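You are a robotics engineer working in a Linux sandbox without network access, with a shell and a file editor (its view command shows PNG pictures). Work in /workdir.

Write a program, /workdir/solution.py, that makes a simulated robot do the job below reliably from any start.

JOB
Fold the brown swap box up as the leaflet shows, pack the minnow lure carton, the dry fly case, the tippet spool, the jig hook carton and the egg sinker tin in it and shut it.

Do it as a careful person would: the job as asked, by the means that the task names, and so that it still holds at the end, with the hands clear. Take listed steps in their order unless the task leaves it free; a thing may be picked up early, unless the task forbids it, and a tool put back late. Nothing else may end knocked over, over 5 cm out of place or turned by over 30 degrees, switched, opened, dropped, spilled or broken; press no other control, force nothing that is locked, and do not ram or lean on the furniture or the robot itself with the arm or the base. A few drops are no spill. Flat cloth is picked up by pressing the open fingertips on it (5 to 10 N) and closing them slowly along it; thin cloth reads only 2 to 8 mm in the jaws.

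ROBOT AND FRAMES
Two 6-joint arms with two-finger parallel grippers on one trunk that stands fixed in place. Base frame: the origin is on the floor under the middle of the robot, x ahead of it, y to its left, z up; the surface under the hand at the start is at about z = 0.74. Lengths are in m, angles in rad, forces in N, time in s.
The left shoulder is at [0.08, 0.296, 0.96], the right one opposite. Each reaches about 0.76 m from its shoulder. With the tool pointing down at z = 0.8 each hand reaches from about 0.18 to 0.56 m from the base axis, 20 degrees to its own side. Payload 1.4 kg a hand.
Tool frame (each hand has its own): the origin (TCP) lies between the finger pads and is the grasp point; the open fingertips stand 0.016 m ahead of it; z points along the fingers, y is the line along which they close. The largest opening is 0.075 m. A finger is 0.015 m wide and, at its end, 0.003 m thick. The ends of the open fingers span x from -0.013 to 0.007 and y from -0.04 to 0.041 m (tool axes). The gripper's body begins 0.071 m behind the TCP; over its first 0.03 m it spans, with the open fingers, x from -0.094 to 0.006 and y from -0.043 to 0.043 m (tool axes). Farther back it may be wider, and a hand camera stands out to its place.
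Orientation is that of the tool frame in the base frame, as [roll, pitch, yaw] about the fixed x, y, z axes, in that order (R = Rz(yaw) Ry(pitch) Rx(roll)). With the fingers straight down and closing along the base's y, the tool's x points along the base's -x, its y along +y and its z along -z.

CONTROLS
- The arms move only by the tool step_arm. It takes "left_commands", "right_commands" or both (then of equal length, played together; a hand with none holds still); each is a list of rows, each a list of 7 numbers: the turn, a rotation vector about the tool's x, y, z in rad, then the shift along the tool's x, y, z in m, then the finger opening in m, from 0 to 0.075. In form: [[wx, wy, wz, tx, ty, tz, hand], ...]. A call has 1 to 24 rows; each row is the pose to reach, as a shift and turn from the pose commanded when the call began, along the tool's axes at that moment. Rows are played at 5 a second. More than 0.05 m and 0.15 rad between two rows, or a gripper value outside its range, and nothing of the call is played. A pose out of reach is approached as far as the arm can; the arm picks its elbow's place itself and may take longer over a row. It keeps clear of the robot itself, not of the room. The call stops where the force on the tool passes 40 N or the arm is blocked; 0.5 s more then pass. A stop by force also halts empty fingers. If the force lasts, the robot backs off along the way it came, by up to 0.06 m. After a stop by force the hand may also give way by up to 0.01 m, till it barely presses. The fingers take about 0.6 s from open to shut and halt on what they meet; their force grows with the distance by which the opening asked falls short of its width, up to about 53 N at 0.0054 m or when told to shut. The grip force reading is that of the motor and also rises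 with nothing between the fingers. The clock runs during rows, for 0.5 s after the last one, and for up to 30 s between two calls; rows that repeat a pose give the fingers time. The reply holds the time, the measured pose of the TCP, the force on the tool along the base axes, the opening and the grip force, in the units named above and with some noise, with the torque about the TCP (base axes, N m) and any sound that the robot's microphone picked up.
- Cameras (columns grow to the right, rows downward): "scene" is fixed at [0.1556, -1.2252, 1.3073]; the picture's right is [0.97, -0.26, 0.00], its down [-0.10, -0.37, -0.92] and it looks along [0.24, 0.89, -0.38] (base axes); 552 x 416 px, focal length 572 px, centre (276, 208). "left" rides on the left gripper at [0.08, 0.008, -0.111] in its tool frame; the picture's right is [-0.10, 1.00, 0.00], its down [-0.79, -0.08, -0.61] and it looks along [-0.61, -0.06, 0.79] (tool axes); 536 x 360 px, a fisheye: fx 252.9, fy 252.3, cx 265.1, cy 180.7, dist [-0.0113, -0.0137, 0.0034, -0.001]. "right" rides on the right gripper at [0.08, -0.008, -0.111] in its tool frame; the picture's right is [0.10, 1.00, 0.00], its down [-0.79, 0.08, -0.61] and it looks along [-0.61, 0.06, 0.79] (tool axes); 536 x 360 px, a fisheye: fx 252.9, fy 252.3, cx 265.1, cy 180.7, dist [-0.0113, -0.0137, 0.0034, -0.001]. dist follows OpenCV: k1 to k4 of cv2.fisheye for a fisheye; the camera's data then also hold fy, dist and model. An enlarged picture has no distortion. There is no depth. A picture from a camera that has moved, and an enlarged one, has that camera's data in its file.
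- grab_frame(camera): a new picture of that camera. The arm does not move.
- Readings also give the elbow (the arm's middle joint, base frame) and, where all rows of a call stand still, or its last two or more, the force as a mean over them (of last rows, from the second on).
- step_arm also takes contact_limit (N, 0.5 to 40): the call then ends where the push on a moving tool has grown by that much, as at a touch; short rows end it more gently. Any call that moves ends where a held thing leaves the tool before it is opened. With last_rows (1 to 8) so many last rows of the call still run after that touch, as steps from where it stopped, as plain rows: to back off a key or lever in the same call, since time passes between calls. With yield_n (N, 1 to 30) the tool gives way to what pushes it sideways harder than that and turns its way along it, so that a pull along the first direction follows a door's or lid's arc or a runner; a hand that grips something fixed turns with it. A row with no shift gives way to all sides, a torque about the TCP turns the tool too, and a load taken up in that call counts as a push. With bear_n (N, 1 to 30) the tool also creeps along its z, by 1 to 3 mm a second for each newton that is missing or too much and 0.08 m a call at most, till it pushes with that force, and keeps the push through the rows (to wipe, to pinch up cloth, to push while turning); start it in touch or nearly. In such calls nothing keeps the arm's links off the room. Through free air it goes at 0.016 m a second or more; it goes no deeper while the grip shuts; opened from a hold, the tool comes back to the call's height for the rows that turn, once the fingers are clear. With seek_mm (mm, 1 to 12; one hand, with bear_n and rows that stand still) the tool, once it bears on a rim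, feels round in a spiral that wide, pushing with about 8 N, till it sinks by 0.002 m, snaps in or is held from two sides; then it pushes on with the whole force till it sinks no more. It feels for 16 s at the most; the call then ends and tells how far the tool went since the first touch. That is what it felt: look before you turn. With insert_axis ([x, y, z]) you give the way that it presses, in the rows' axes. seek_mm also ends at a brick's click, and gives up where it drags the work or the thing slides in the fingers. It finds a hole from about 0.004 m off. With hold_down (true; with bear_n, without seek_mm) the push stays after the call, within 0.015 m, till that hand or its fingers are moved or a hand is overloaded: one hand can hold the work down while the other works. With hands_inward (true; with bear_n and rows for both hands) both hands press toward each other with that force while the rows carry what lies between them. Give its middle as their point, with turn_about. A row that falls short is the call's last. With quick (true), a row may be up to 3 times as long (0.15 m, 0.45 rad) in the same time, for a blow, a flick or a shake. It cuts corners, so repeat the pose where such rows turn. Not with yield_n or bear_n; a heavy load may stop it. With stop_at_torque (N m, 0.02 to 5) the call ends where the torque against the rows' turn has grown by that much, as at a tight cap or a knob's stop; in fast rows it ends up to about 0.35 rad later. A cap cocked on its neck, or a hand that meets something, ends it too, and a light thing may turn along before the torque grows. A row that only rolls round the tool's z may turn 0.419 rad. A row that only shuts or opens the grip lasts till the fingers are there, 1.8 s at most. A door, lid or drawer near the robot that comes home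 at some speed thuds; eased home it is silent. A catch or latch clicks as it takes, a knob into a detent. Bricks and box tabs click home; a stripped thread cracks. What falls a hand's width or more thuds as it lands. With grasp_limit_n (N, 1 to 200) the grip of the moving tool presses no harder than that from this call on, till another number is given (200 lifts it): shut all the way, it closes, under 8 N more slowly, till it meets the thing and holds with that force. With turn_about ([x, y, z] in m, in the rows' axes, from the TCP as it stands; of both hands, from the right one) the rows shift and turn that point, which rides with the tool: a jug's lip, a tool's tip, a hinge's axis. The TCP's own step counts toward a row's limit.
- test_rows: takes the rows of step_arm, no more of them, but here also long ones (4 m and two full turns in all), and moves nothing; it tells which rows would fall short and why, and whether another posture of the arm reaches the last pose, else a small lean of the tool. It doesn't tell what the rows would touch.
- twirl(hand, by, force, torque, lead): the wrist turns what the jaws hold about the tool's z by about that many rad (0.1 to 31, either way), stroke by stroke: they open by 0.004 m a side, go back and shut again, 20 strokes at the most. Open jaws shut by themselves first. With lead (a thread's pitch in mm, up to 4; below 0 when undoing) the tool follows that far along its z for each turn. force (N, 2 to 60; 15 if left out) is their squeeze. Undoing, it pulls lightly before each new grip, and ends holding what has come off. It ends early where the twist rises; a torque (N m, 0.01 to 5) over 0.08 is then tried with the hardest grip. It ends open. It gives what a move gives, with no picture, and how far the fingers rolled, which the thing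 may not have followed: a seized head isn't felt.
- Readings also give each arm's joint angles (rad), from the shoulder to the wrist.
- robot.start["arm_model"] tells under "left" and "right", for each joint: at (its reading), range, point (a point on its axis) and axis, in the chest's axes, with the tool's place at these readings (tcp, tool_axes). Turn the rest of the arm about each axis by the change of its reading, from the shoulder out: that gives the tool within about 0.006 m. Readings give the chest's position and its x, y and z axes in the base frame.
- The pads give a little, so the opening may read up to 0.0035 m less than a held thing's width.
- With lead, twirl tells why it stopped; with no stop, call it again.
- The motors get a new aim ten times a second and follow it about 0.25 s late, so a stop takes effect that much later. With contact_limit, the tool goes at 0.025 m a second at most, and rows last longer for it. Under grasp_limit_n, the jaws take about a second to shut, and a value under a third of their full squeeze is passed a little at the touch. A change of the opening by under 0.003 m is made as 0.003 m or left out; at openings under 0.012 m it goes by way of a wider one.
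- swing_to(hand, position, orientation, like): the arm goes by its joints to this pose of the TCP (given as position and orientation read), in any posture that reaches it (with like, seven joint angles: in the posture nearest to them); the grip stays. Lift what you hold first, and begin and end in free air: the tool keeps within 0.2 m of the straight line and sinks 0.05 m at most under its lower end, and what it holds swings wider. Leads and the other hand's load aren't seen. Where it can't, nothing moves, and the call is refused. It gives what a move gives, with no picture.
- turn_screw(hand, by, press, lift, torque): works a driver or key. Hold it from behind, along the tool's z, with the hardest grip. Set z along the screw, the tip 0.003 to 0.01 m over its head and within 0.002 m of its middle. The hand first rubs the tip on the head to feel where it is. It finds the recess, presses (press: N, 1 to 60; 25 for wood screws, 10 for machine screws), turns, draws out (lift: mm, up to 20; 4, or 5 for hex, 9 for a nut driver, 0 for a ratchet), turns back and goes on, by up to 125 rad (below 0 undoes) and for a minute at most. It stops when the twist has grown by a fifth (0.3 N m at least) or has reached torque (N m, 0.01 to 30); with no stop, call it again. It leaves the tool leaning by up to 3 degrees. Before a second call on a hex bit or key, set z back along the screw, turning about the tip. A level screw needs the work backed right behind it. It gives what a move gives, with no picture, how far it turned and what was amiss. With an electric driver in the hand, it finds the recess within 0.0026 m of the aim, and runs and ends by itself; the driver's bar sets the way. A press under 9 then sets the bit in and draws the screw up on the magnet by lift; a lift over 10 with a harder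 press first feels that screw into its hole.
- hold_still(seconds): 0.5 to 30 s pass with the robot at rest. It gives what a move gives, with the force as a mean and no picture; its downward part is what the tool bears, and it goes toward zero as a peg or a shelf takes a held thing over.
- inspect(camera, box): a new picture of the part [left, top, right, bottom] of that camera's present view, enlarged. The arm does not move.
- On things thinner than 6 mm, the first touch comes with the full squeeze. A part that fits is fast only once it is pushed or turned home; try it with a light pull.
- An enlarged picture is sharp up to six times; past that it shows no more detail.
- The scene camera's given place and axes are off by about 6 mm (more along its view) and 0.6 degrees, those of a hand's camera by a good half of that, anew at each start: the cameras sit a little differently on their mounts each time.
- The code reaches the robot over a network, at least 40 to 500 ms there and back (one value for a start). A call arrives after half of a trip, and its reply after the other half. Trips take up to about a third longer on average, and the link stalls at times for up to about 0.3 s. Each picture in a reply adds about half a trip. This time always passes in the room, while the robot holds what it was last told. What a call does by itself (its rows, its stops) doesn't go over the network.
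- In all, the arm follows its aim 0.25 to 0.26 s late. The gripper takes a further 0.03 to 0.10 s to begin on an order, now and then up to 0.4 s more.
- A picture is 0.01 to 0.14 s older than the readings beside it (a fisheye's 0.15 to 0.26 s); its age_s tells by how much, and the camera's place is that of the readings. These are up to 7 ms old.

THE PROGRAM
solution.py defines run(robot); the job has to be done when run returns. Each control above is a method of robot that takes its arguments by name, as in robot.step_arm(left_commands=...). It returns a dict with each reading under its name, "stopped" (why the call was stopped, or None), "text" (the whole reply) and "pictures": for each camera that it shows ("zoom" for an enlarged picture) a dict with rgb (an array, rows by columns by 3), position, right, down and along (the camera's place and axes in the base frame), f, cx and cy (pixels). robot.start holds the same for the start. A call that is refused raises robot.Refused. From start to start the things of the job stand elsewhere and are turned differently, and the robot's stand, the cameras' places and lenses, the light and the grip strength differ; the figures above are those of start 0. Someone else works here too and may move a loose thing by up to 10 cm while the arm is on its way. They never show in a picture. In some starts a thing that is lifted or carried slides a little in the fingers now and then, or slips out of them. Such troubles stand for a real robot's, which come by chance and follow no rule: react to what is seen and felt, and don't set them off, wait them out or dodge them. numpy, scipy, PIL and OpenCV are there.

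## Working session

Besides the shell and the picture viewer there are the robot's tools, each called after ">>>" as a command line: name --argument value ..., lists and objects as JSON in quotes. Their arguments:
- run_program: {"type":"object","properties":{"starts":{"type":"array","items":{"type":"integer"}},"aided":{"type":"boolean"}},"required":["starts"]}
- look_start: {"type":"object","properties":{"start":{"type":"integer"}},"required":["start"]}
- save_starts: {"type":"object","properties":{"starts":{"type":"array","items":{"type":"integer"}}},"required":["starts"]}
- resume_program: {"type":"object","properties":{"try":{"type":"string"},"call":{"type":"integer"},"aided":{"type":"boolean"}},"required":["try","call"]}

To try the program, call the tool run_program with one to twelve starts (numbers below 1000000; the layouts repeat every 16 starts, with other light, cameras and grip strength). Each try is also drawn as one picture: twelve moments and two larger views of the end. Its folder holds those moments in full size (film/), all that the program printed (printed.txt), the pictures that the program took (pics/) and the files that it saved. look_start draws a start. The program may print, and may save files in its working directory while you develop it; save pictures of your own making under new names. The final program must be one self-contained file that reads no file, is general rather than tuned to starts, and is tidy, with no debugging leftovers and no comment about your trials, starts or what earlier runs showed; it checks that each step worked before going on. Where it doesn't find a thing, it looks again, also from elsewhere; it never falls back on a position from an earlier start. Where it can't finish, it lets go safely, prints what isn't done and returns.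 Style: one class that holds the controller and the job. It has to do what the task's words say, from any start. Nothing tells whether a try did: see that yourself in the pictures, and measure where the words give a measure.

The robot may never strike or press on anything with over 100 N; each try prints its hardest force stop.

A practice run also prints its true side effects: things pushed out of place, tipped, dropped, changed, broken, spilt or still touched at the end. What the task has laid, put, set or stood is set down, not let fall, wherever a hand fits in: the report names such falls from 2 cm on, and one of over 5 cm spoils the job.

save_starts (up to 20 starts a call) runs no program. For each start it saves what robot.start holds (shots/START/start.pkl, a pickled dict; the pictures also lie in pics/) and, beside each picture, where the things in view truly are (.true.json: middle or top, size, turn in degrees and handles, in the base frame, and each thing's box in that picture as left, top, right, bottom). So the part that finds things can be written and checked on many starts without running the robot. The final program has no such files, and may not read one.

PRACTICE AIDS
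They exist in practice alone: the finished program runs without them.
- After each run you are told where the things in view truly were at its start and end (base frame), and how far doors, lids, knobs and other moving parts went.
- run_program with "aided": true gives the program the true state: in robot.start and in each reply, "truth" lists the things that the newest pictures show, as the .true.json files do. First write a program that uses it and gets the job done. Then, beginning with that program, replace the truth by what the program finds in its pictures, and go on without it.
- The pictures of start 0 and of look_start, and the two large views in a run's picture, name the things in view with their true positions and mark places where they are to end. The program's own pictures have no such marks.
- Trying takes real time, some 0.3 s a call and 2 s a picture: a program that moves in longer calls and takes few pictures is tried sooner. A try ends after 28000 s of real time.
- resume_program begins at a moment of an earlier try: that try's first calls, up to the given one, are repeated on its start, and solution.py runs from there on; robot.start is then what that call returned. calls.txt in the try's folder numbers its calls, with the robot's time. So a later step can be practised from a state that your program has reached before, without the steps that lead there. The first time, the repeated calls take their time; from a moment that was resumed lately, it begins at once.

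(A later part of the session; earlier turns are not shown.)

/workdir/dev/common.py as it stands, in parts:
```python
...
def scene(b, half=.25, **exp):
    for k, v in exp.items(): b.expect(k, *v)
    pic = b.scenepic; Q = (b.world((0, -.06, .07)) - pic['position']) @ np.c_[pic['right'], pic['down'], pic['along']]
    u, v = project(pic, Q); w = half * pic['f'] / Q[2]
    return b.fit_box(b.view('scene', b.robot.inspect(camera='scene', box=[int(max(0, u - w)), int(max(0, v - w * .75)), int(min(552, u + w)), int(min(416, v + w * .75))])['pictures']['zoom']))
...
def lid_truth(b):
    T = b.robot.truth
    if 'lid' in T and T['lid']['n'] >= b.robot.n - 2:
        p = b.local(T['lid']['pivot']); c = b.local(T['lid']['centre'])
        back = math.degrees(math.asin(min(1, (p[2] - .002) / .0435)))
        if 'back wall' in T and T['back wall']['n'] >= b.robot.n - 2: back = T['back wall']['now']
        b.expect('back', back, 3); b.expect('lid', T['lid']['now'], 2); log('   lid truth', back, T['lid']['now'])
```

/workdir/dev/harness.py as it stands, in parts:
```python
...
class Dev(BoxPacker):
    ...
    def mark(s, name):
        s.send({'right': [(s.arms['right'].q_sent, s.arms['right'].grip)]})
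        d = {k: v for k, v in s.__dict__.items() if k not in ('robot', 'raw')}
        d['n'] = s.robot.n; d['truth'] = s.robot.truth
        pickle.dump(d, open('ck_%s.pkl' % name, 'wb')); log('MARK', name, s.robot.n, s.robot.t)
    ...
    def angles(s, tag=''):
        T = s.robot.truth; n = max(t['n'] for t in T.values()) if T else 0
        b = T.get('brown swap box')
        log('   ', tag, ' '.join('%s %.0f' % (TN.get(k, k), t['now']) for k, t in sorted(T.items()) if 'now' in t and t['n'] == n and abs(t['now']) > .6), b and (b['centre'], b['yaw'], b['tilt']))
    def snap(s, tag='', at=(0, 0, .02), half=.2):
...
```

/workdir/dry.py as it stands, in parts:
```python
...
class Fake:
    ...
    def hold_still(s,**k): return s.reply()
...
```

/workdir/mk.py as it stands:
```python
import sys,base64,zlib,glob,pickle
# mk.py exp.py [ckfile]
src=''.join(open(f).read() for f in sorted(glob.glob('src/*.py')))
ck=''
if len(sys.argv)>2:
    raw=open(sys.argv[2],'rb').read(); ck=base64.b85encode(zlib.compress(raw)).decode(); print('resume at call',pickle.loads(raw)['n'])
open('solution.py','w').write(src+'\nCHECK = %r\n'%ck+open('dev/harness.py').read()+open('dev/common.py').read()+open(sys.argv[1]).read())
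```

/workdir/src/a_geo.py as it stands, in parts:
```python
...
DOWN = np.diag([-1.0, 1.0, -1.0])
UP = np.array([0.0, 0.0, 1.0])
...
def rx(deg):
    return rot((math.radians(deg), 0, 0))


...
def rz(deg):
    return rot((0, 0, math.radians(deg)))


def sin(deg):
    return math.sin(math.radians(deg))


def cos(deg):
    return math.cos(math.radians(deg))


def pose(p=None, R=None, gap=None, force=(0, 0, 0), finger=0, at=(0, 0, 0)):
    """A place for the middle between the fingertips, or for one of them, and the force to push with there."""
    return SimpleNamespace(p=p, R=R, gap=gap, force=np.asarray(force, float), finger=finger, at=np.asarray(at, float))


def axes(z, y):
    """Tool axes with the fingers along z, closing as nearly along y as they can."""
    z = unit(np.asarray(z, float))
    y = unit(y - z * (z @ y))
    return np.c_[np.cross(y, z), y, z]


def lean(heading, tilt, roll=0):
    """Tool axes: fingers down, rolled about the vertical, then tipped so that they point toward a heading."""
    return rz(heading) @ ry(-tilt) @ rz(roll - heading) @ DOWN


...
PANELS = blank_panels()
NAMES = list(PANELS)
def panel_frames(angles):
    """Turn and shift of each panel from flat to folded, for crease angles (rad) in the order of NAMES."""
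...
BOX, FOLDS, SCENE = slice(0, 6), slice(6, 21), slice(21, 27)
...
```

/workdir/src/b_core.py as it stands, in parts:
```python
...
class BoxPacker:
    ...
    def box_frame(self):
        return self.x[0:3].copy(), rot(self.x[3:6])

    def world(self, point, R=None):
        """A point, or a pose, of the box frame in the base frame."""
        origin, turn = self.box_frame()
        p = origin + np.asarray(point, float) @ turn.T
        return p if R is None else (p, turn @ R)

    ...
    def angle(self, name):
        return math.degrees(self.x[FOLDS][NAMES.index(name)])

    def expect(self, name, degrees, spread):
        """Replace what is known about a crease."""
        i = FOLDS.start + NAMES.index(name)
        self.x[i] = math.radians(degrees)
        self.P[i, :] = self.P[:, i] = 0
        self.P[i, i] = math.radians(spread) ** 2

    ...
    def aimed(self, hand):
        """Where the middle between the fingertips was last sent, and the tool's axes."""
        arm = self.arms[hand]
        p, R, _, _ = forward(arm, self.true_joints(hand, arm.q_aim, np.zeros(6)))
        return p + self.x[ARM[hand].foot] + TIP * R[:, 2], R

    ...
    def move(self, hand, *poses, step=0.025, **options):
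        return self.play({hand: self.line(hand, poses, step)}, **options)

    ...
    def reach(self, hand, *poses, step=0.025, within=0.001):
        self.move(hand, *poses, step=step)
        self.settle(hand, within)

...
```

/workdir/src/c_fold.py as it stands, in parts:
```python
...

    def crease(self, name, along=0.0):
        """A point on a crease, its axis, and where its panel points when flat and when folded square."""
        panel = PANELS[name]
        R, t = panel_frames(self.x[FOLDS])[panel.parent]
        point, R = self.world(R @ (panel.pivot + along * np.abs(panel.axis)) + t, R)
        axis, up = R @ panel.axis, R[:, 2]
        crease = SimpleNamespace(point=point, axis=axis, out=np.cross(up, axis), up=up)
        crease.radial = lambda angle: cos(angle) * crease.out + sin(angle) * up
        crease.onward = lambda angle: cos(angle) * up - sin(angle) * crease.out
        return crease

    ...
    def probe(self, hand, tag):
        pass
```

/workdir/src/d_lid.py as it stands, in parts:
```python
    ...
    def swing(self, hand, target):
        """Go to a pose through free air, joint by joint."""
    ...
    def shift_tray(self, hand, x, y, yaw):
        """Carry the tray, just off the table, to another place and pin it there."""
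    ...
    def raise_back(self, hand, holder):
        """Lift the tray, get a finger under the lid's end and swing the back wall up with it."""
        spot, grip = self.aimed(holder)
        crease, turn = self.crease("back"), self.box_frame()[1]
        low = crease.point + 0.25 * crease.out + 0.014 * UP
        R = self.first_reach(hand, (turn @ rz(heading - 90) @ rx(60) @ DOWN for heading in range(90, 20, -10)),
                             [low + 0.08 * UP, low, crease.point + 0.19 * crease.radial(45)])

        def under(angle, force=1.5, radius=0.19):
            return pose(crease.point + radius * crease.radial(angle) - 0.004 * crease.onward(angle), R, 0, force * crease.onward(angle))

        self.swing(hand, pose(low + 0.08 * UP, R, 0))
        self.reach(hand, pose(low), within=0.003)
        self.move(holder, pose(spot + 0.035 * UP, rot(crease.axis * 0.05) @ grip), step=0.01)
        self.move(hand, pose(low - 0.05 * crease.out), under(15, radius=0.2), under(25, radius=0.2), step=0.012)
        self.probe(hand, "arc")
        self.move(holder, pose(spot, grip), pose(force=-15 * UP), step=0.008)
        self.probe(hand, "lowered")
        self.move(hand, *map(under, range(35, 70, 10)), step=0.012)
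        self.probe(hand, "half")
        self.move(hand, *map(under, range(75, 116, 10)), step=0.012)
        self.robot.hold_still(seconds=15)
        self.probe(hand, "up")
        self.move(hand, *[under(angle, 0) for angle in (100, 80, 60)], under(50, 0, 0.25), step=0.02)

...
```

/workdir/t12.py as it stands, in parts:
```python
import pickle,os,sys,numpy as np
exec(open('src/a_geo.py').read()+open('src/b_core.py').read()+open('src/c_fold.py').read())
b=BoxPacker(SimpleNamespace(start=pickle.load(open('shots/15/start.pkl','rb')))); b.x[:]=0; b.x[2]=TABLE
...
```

```bash
cd /workdir && python3 - <<'E'
s=open('src/c_fold.py').read()
s=s.replace('''    def crease(self, name, along=0.0):
        """A point on a crease, its axis, and where its panel points when flat and when folded square."""
        panel = PANELS[name]
        R, t = panel_frames(self.x[FOLDS])[panel.parent]
''','''    def crease(self, name, along=0.0, **angles):
        """A point on a crease, its axis, and where its panel points when flat and when folded square;
        the other creases stand as they are, or at the angles given."""
        panel = PANELS[name]
        R, t = panel_frames([math.radians(angles.get(key, self.angle(key))) for key in NAMES])[panel.parent]
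''')
open('src/c_fold.py','w').write(s)
s=open('src/d_lid.py').read()
s=s.replace("range(75, 116, 10)), step=0.012)","range(75, 106, 10)), step=0.012)")
s+='''
    def twist_flap(self, hand, end=115):
        """Take the flap by its faces and turn it in past square."""
        start, lid, across = self.angle("flap"), self.angle("lid"), self.box_frame()[1][:, 0]
        give = np.clip(self.angle("back") + lid - 44, 0, 16)

        def at(angle, gap, back=0.0, strain=0.0, slant=30):
            crease = self.crease("flap", -0.02, lid=lid - give * strain)
            z = sin(slant) * across - cos(slant) * crease.radial(angle)
            return pose(crease.point + 0.013 * crease.radial(angle) - back * z, axes(z, np.cross(across, z)), gap, -1.5 * strain * crease.up)

        first = max(start, 5)
        self.swing(hand, at(first, 0.045, 0.06))
        self.reach(hand, at(first, 0.045), step=0.015, within=0.002)
        self.move(hand, *[at(first, 0)] * 3)
        self.probe(hand, "gripped")
        self.move(hand, *[at(first + (end - first) * t, 0, strain=min(1, 2 * t)) for t in np.linspace(0.1, 1, 10)], step=0.008)
        self.robot.hold_still(seconds=15)
        self.probe(hand, "twisted")
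        self.move(hand, at(0.8 * end, 0, strain=0.5), at(0.6 * end, 0), at(0.6 * end, 0.03), at(0.6 * end, 0.03, 0.06), step=0.012)

    def crush_flap(self, hand):
        """Bring one finger down on the flap, with the other behind the lid, and squeeze the flap nearly flat."""
        crease, across = self.crease("flap", -0.01), self.box_frame()[1][:, 0]
        z = sin(10) * across - cos(10) * crease.out
        R = axes(z, np.cross(across, z))

        def at(height, behind, ahead, force=0.0):
            return pose(crease.point + height * crease.out + (ahead - behind) / 2 * crease.up, R, ahead + behind, -force * crease.out)

        self.swing(hand, at(0.06, 0.008, 0.024))
        self.reach(hand, at(0.025, 0.008, 0.024), step=0.012)
        self.probe(hand, "over")
        self.move(hand, at(0.012, 0.008, 0.024, 2), at(0.004, 0.006, 0.024, 8), at(-0.005, 0.003, 0.023, 11), step=0.004)
        self.probe(hand, "square")
        self.move(hand, at(-0.015, 0.002, 0.022, 10), at(-0.03, 0.002, 0.02, 4), at(-0.04, 0.002, 0.016), step=0.004)
        self.probe(hand, "in")
        self.move(hand, *[at(-0.04, 0.002, 0.004)] * 3)
        self.robot.hold_still(seconds=5)
        self.probe(hand, "flat")
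        self.move(hand, at(-0.04, 0.004, 0.022), at(-0.03, 0.008, 0.05), at(0.05, 0.008, 0.05), step=0.012)

    def shut(self, hand, holder):
        """Push the lid up and over while the tray is held, then down with the tray let go."""
        turn, back, lid = self.box_frame()[1], self.angle("back"), self.angle("lid")
        R = turn @ rz(-15) @ rx(50) @ DOWN

        def against(back, lid, force=2.0, radius=0.135, off=0.004):
            crease = self.crease("lid", 0, back=back)
            return pose(crease.point + radius * crease.radial(lid) - off * crease.onward(lid), R, 0, force * crease.onward(lid))

        self.swing(hand, against(back, lid, 0, off=0.03))
        self.move(hand, against(back, lid, 0), *[against(angle, lid + 3) for angle in np.linspace(back + 10, 90, 5)], against(90, 32), step=0.01)
        self.probe(hand, "leaning")
        spot, _ = self.aimed(holder)
        self.move(holder, pose(gap=0.025), pose(), pose(spot + 0.035 * UP), pose(spot + 0.07 * UP + 0.08 * turn[:, 1]), step=0.012)
        self.probe(hand, "free")
        for lid, radius in ((45, 0.13), (60, 0.125), (72, 0.125), (82, 0.125), (91, 0.125)):
            self.move(hand, against(90, lid, 2.5, radius), step=0.006)
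            self.probe(hand, "lid%d" % lid)
        self.move(hand, against(90, 91, 8, 0.125))
        self.probe(hand, "pressed8")
        self.robot.hold_still(seconds=15)
        self.move(hand, against(90, 90, 0, 0.125), against(90, 90, 0, 0.125, 0.09), step=0.01)
'''
open('src/d_lid.py','w').write(s)
E
cat > exp/e27.py <<'E'
def main(b):
    h = 'left'; b.focus = (0, -.08, .07), .22
    b.expect('wingN', 89, 1); b.expect('wingF', 89, 1); b.expect('flap', -10, 2)
    b.swing('right', pose(b.world((0, -.25, .28)), lean(30, 35)))
    b.shift_tray(h, .41, b.x[1], 0); scene(b, back=(b.angle('back'), 3), lid=(b.angle('lid'), 3))
    b.twist_flap('right'); b.snap('flap', *b.focus)
    b.expect('flap', 69, 3); lid_truth(b); scene(b); b.mark('flap')
    b.crush_flap('right'); b.snap('crushed', *b.focus)
    b.expect('flap', 100, 3); lid_truth(b); scene(b); b.mark('open')
    b.focus = (0, 0, .05), .17
    b.shut('right', h); b.snap('end', *b.focus); b.robot.hold_still(seconds=10); b.snap('end', *b.focus)
E
python3 mk.py exp/e27.py runs/046_start15/ck_wings.pkl && python3 dry.py
```

```text
resume at call 580
dry ok 629 calls 59 s
```

```bash
cd /workdir && ls && cat exp/e27.py && cat src/d_lid.py
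```

```text
dev
dry.py
e1.py
e2.py
e3.py
exp
geo.py
last.sh
log.txt
mk.py
mk.sh
model.py
mont.py
ms.sh
pics
rob.py
runs
shots
solution.py
src
start0
t1.py
t10.py
t11.py
t12.py
t2.py
t3.py
t4.py
t5.py
t6.py
t7.py
t8.py
t9.py
v
viz.py
def main(b):
    h = 'left'; b.focus = (0, -.08, .07), .22
    b.expect('wingN', 89, 1); b.expect('wingF', 89, 1); b.expect('flap', -10, 2)
    b.swing('right', pose(b.world((0, -.25, .28)), lean(30, 35)))
    b.shift_tray(h, .41, b.x[1], 0); scene(b, back=(b.angle('back'), 3), lid=(b.angle('lid'), 3))
    b.twist_flap('right'); b.snap('flap', *b.focus)
    b.expect('flap', 69, 3); lid_truth(b); scene(b); b.mark('flap')
    b.crush_flap('right'); b.snap('crushed', *b.focus)
    b.expect('flap', 100, 3); lid_truth(b); scene(b); b.mark('open')
    b.focus = (0, 0, .05), .17
    b.shut('right', h); b.snap('end', *b.focus); b.robot.hold_still(seconds=10); b.snap('end', *b.focus)

    # ------------------------------------------------------------------ the lid

    def swing(self, hand, target):
        """Go to a pose through free air, joint by joint."""
        arm = self.arms[hand]
        q, room = self.solve(hand, target.p, target.R)
        if room < -0.01:
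            raise Failed("the %s hand does not reach %s" % (hand, np.round(target.p, 3)))
        arm.planned, gap = np.zeros(6), arm.grip if target.gap is None else target.gap
        count = max(2, math.ceil(np.abs(q - arm.q_aim).max() / 0.1))
        self.play({hand: [(row, gap, np.zeros(6)) for row in np.linspace(arm.q_aim, q, count + 1)[1:]]})

    def first_reach(self, hand, turns, points):
        """The first of several tool orientations with which the hand reaches some points."""
        for R in turns:
            if min(self.solve(hand, point, R)[1] for point in points) > 0.04:
                return R
        raise Failed("the %s hand does not reach %s" % (hand, np.round(points[0], 3)))

    def grip_front(self, hand):
        """Take the double front wall between the fingers."""
        spot, turn = self.world((0, 0.078, 0.016), np.eye(3))
        poses = self.first_fit(hand, ([pose(spot + 0.075 * UP, turn @ lean(0, tilt), 0.035), pose(spot + 0.035 * UP)]
                                      for tilt in (15, 25, 35, 42)))
        self.move(hand, *poses)
        self.reach(hand, pose(spot), step=0.01)
        self.move(hand, pose(gap=0), pose(), pose())

    def carried(self, hand, origin, turn, force=(0, 0, 0)):
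        """The pose of the hand that grips the box, for the box to stand at another place."""
        (p, R), (here, facing) = self.aimed(hand), self.box_frame()
        return pose(origin + turn @ facing.T @ (p - here), turn @ facing.T @ R, force=force)

    def shift_tray(self, hand, x, y, yaw):
        """Carry the tray, just off the table, to another place and pin it there."""
        origin, turn = self.box_frame()
        goal = vec(x, y, origin[2])
        self.move(hand, pose(), self.carried(hand, origin + 0.008 * UP, turn), self.carried(hand, goal + 0.008 * UP, rz(yaw)),
                  self.carried(hand, goal, rz(yaw)), pose(force=-15 * UP), step=0.008)
        self.x[[0, 1, 5]] = x, y, math.radians(yaw)
        self.loosen(0.005, 2)

    def raise_back(self, hand, holder):
        """Lift the tray, get a finger under the lid's end and swing the back wall up with it."""
        spot, grip = self.aimed(holder)
        crease, turn = self.crease("back"), self.box_frame()[1]
        low = crease.point + 0.25 * crease.out + 0.014 * UP
        R = self.first_reach(hand, (turn @ rz(heading - 90) @ rx(60) @ DOWN for heading in range(90, 20, -10)),
                             [low + 0.08 * UP, low, crease.point + 0.19 * crease.radial(45)])

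        def under(angle, force=1.5, radius=0.19):
            return pose(crease.point + radius * crease.radial(angle) - 0.004 * crease.onward(angle), R, 0, force * crease.onward(angle))

        self.swing(hand, pose(low + 0.08 * UP, R, 0))
        self.reach(hand, pose(low), within=0.003)
        self.move(holder, pose(spot + 0.035 * UP, rot(crease.axis * 0.05) @ grip), step=0.01)
        self.move(hand, pose(low - 0.05 * crease.out), under(15, radius=0.2), under(25, radius=0.2), step=0.012)
        self.probe(hand, "arc")
        self.move(holder, pose(spot, grip), pose(force=-15 * UP), step=0.008)
        self.probe(hand, "lowered")
        self.move(hand, *map(under, range(35, 70, 10)), step=0.012)
        self.probe(hand, "half")
        self.move(hand, *map(under, range(75, 106, 10)), step=0.012)
        self.robot.hold_still(seconds=15)
        self.probe(hand, "up")
        self.move(hand, *[under(angle, 0) for angle in (100, 80, 60)], under(50, 0, 0.25), step=0.02)

    def twist_wing(self, hand, name, end=150):
        """Take a wing by its faces, from the lid's free end, and turn it in about its crease."""
        crease, start = self.crease(name, -0.043), self.angle(name)
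        down = unit(self.crease(name, 0.01).point - self.crease(name).point)

        def path(slant, lead):
            def at(angle, gap, back=0.0):
                radial = crease.radial(angle)
                z = cos(slant) * down - sin(slant) * radial
                return pose(crease.point + 0.021 * radial - back * z, axes(z, np.cross(radial, z)), gap)

            wide = 0.04 + 0.0006 * lead
            return [at(start + lead, wide, 0.08), at(start + lead, wide), *[at(start + lead, 0)] * 3,
                    *[at(angle, 0) for angle in np.linspace(start + lead, end, 10)[1:]],
                    *[at(angle, 0) for angle in np.linspace(end, 0.6 * end, 4)[1:]], at(0.6 * end, 0.02), at(0.6 * end, 0.02, 0.08)]

        ways = [(20, 0), (10, 0), (20, 20), (10, 20), (0, 0), (0, 20), (10, 35), (0, 35)]
        for slant, lead in ways:
            poses = path(slant, lead)
            if min(self.solve(hand, p.p, p.R)[1] for p in poses) > 0:
                break
        self.remark(slant, lead)
        self.swing(hand, poses[0])
        self.probe(hand, "above")
        self.reach(hand, poses[1], step=0.015)
        self.move(hand, *poses[2:5])
        self.probe(hand, "gripped")
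        self.move(hand, *poses[5:14], step=0.008)
        self.robot.hold_still(seconds=15)
        self.probe(hand, "twisted")
        self.move(hand, *poses[14:], step=0.015)

    def twist_flap(self, hand, end=115):
        """Take the flap by its faces and turn it in past square."""
        start, lid, across = self.angle("flap"), self.angle("lid"), self.box_frame()[1][:, 0]
        give = np.clip(self.angle("back") + lid - 44, 0, 16)

        def at(angle, gap, back=0.0, strain=0.0, slant=30):
            crease = self.crease("flap", -0.02, lid=lid - give * strain)
            z = sin(slant) * across - cos(slant) * crease.radial(angle)
            return pose(crease.point + 0.013 * crease.radial(angle) - back * z, axes(z, np.cross(across, z)), gap, -1.5 * strain * crease.up)

        first = max(start, 5)
        self.swing(hand, at(first, 0.045, 0.06))
        self.reach(hand, at(first, 0.045), step=0.015, within=0.002)
        self.move(hand, *[at(first, 0)] * 3)
        self.probe(hand, "gripped")
        self.move(hand, *[at(first + (end - first) * t, 0, strain=min(1, 2 * t)) for t in np.linspace(0.1, 1, 10)], step=0.008)
        self.robot.hold_still(seconds=15)
        self.probe(hand, "twisted")
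        self.move(hand, at(0.8 * end, 0, strain=0.5), at(0.6 * end, 0), at(0.6 * end, 0.03), at(0.6 * end, 0.03, 0.06), step=0.012)

    def crush_flap(self, hand):
        """Bring one finger down on the flap, with the other behind the lid, and squeeze the flap nearly flat."""
        crease, across = self.crease("flap", -0.01), self.box_frame()[1][:, 0]
        z = sin(10) * across - cos(10) * crease.out
        R = axes(z, np.cross(across, z))

        def at(height, behind, ahead, force=0.0):
            return pose(crease.point + height * crease.out + (ahead - behind) / 2 * crease.up, R, ahead + behind, -force * crease.out)

        self.swing(hand, at(0.06, 0.008, 0.024))
        self.reach(hand, at(0.025, 0.008, 0.024), step=0.012)
        self.probe(hand, "over")
        self.move(hand, at(0.012, 0.008, 0.024, 2), at(0.004, 0.006, 0.024, 8), at(-0.005, 0.003, 0.023, 11), step=0.004)
        self.probe(hand, "square")
        self.move(hand, at(-0.015, 0.002, 0.022, 10), at(-0.03, 0.002, 0.02, 4), at(-0.04, 0.002, 0.016), step=0.004)
        self.probe(hand, "in")
        self.move(hand, *[at(-0.04, 0.002, 0.004)] * 3)
        self.robot.hold_still(seconds=5)
        self.probe(hand, "flat")
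        self.move(hand, at(-0.04, 0.004, 0.022), at(-0.03, 0.008, 0.05), at(0.05, 0.008, 0.05), step=0.012)

    def shut(self, hand, holder):
        """Push the lid up and over while the tray is held, then down with the tray let go."""
        turn, back, lid = self.box_frame()[1], self.angle("back"), self.angle("lid")
        R = turn @ rz(-15) @ rx(50) @ DOWN

        def against(back, lid, force=2.0, radius=0.135, off=0.004):
            crease = self.crease("lid", 0, back=back)
            return pose(crease.point + radius * crease.radial(lid) - off * crease.onward(lid), R, 0, force * crease.onward(lid))

        self.swing(hand, against(back, lid, 0, off=0.03))
        self.move(hand, against(back, lid, 0), *[against(angle, lid + 3) for angle in np.linspace(back + 10, 90, 5)], against(90, 32), step=0.01)
        self.probe(hand, "leaning")
        spot, _ = self.aimed(holder)
        self.move(holder, pose(gap=0.025), pose(), pose(spot + 0.035 * UP), pose(spot + 0.07 * UP + 0.08 * turn[:, 1]), step=0.012)
        self.probe(hand, "free")
        for lid, radius in ((45, 0.13), (60, 0.125), (72, 0.125), (82, 0.125), (91, 0.125)):
            self.move(hand, against(90, lid, 2.5, radius), step=0.006)
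            self.probe(hand, "lid%d" % lid)
        self.move(hand, against(90, 91, 8, 0.125))
        self.probe(hand, "pressed8")
        self.robot.hold_still(seconds=15)
        self.move(hand, against(90, 90, 0, 0.125), against(90, 90, 0, 0.125, 0.09), step=0.01)
```

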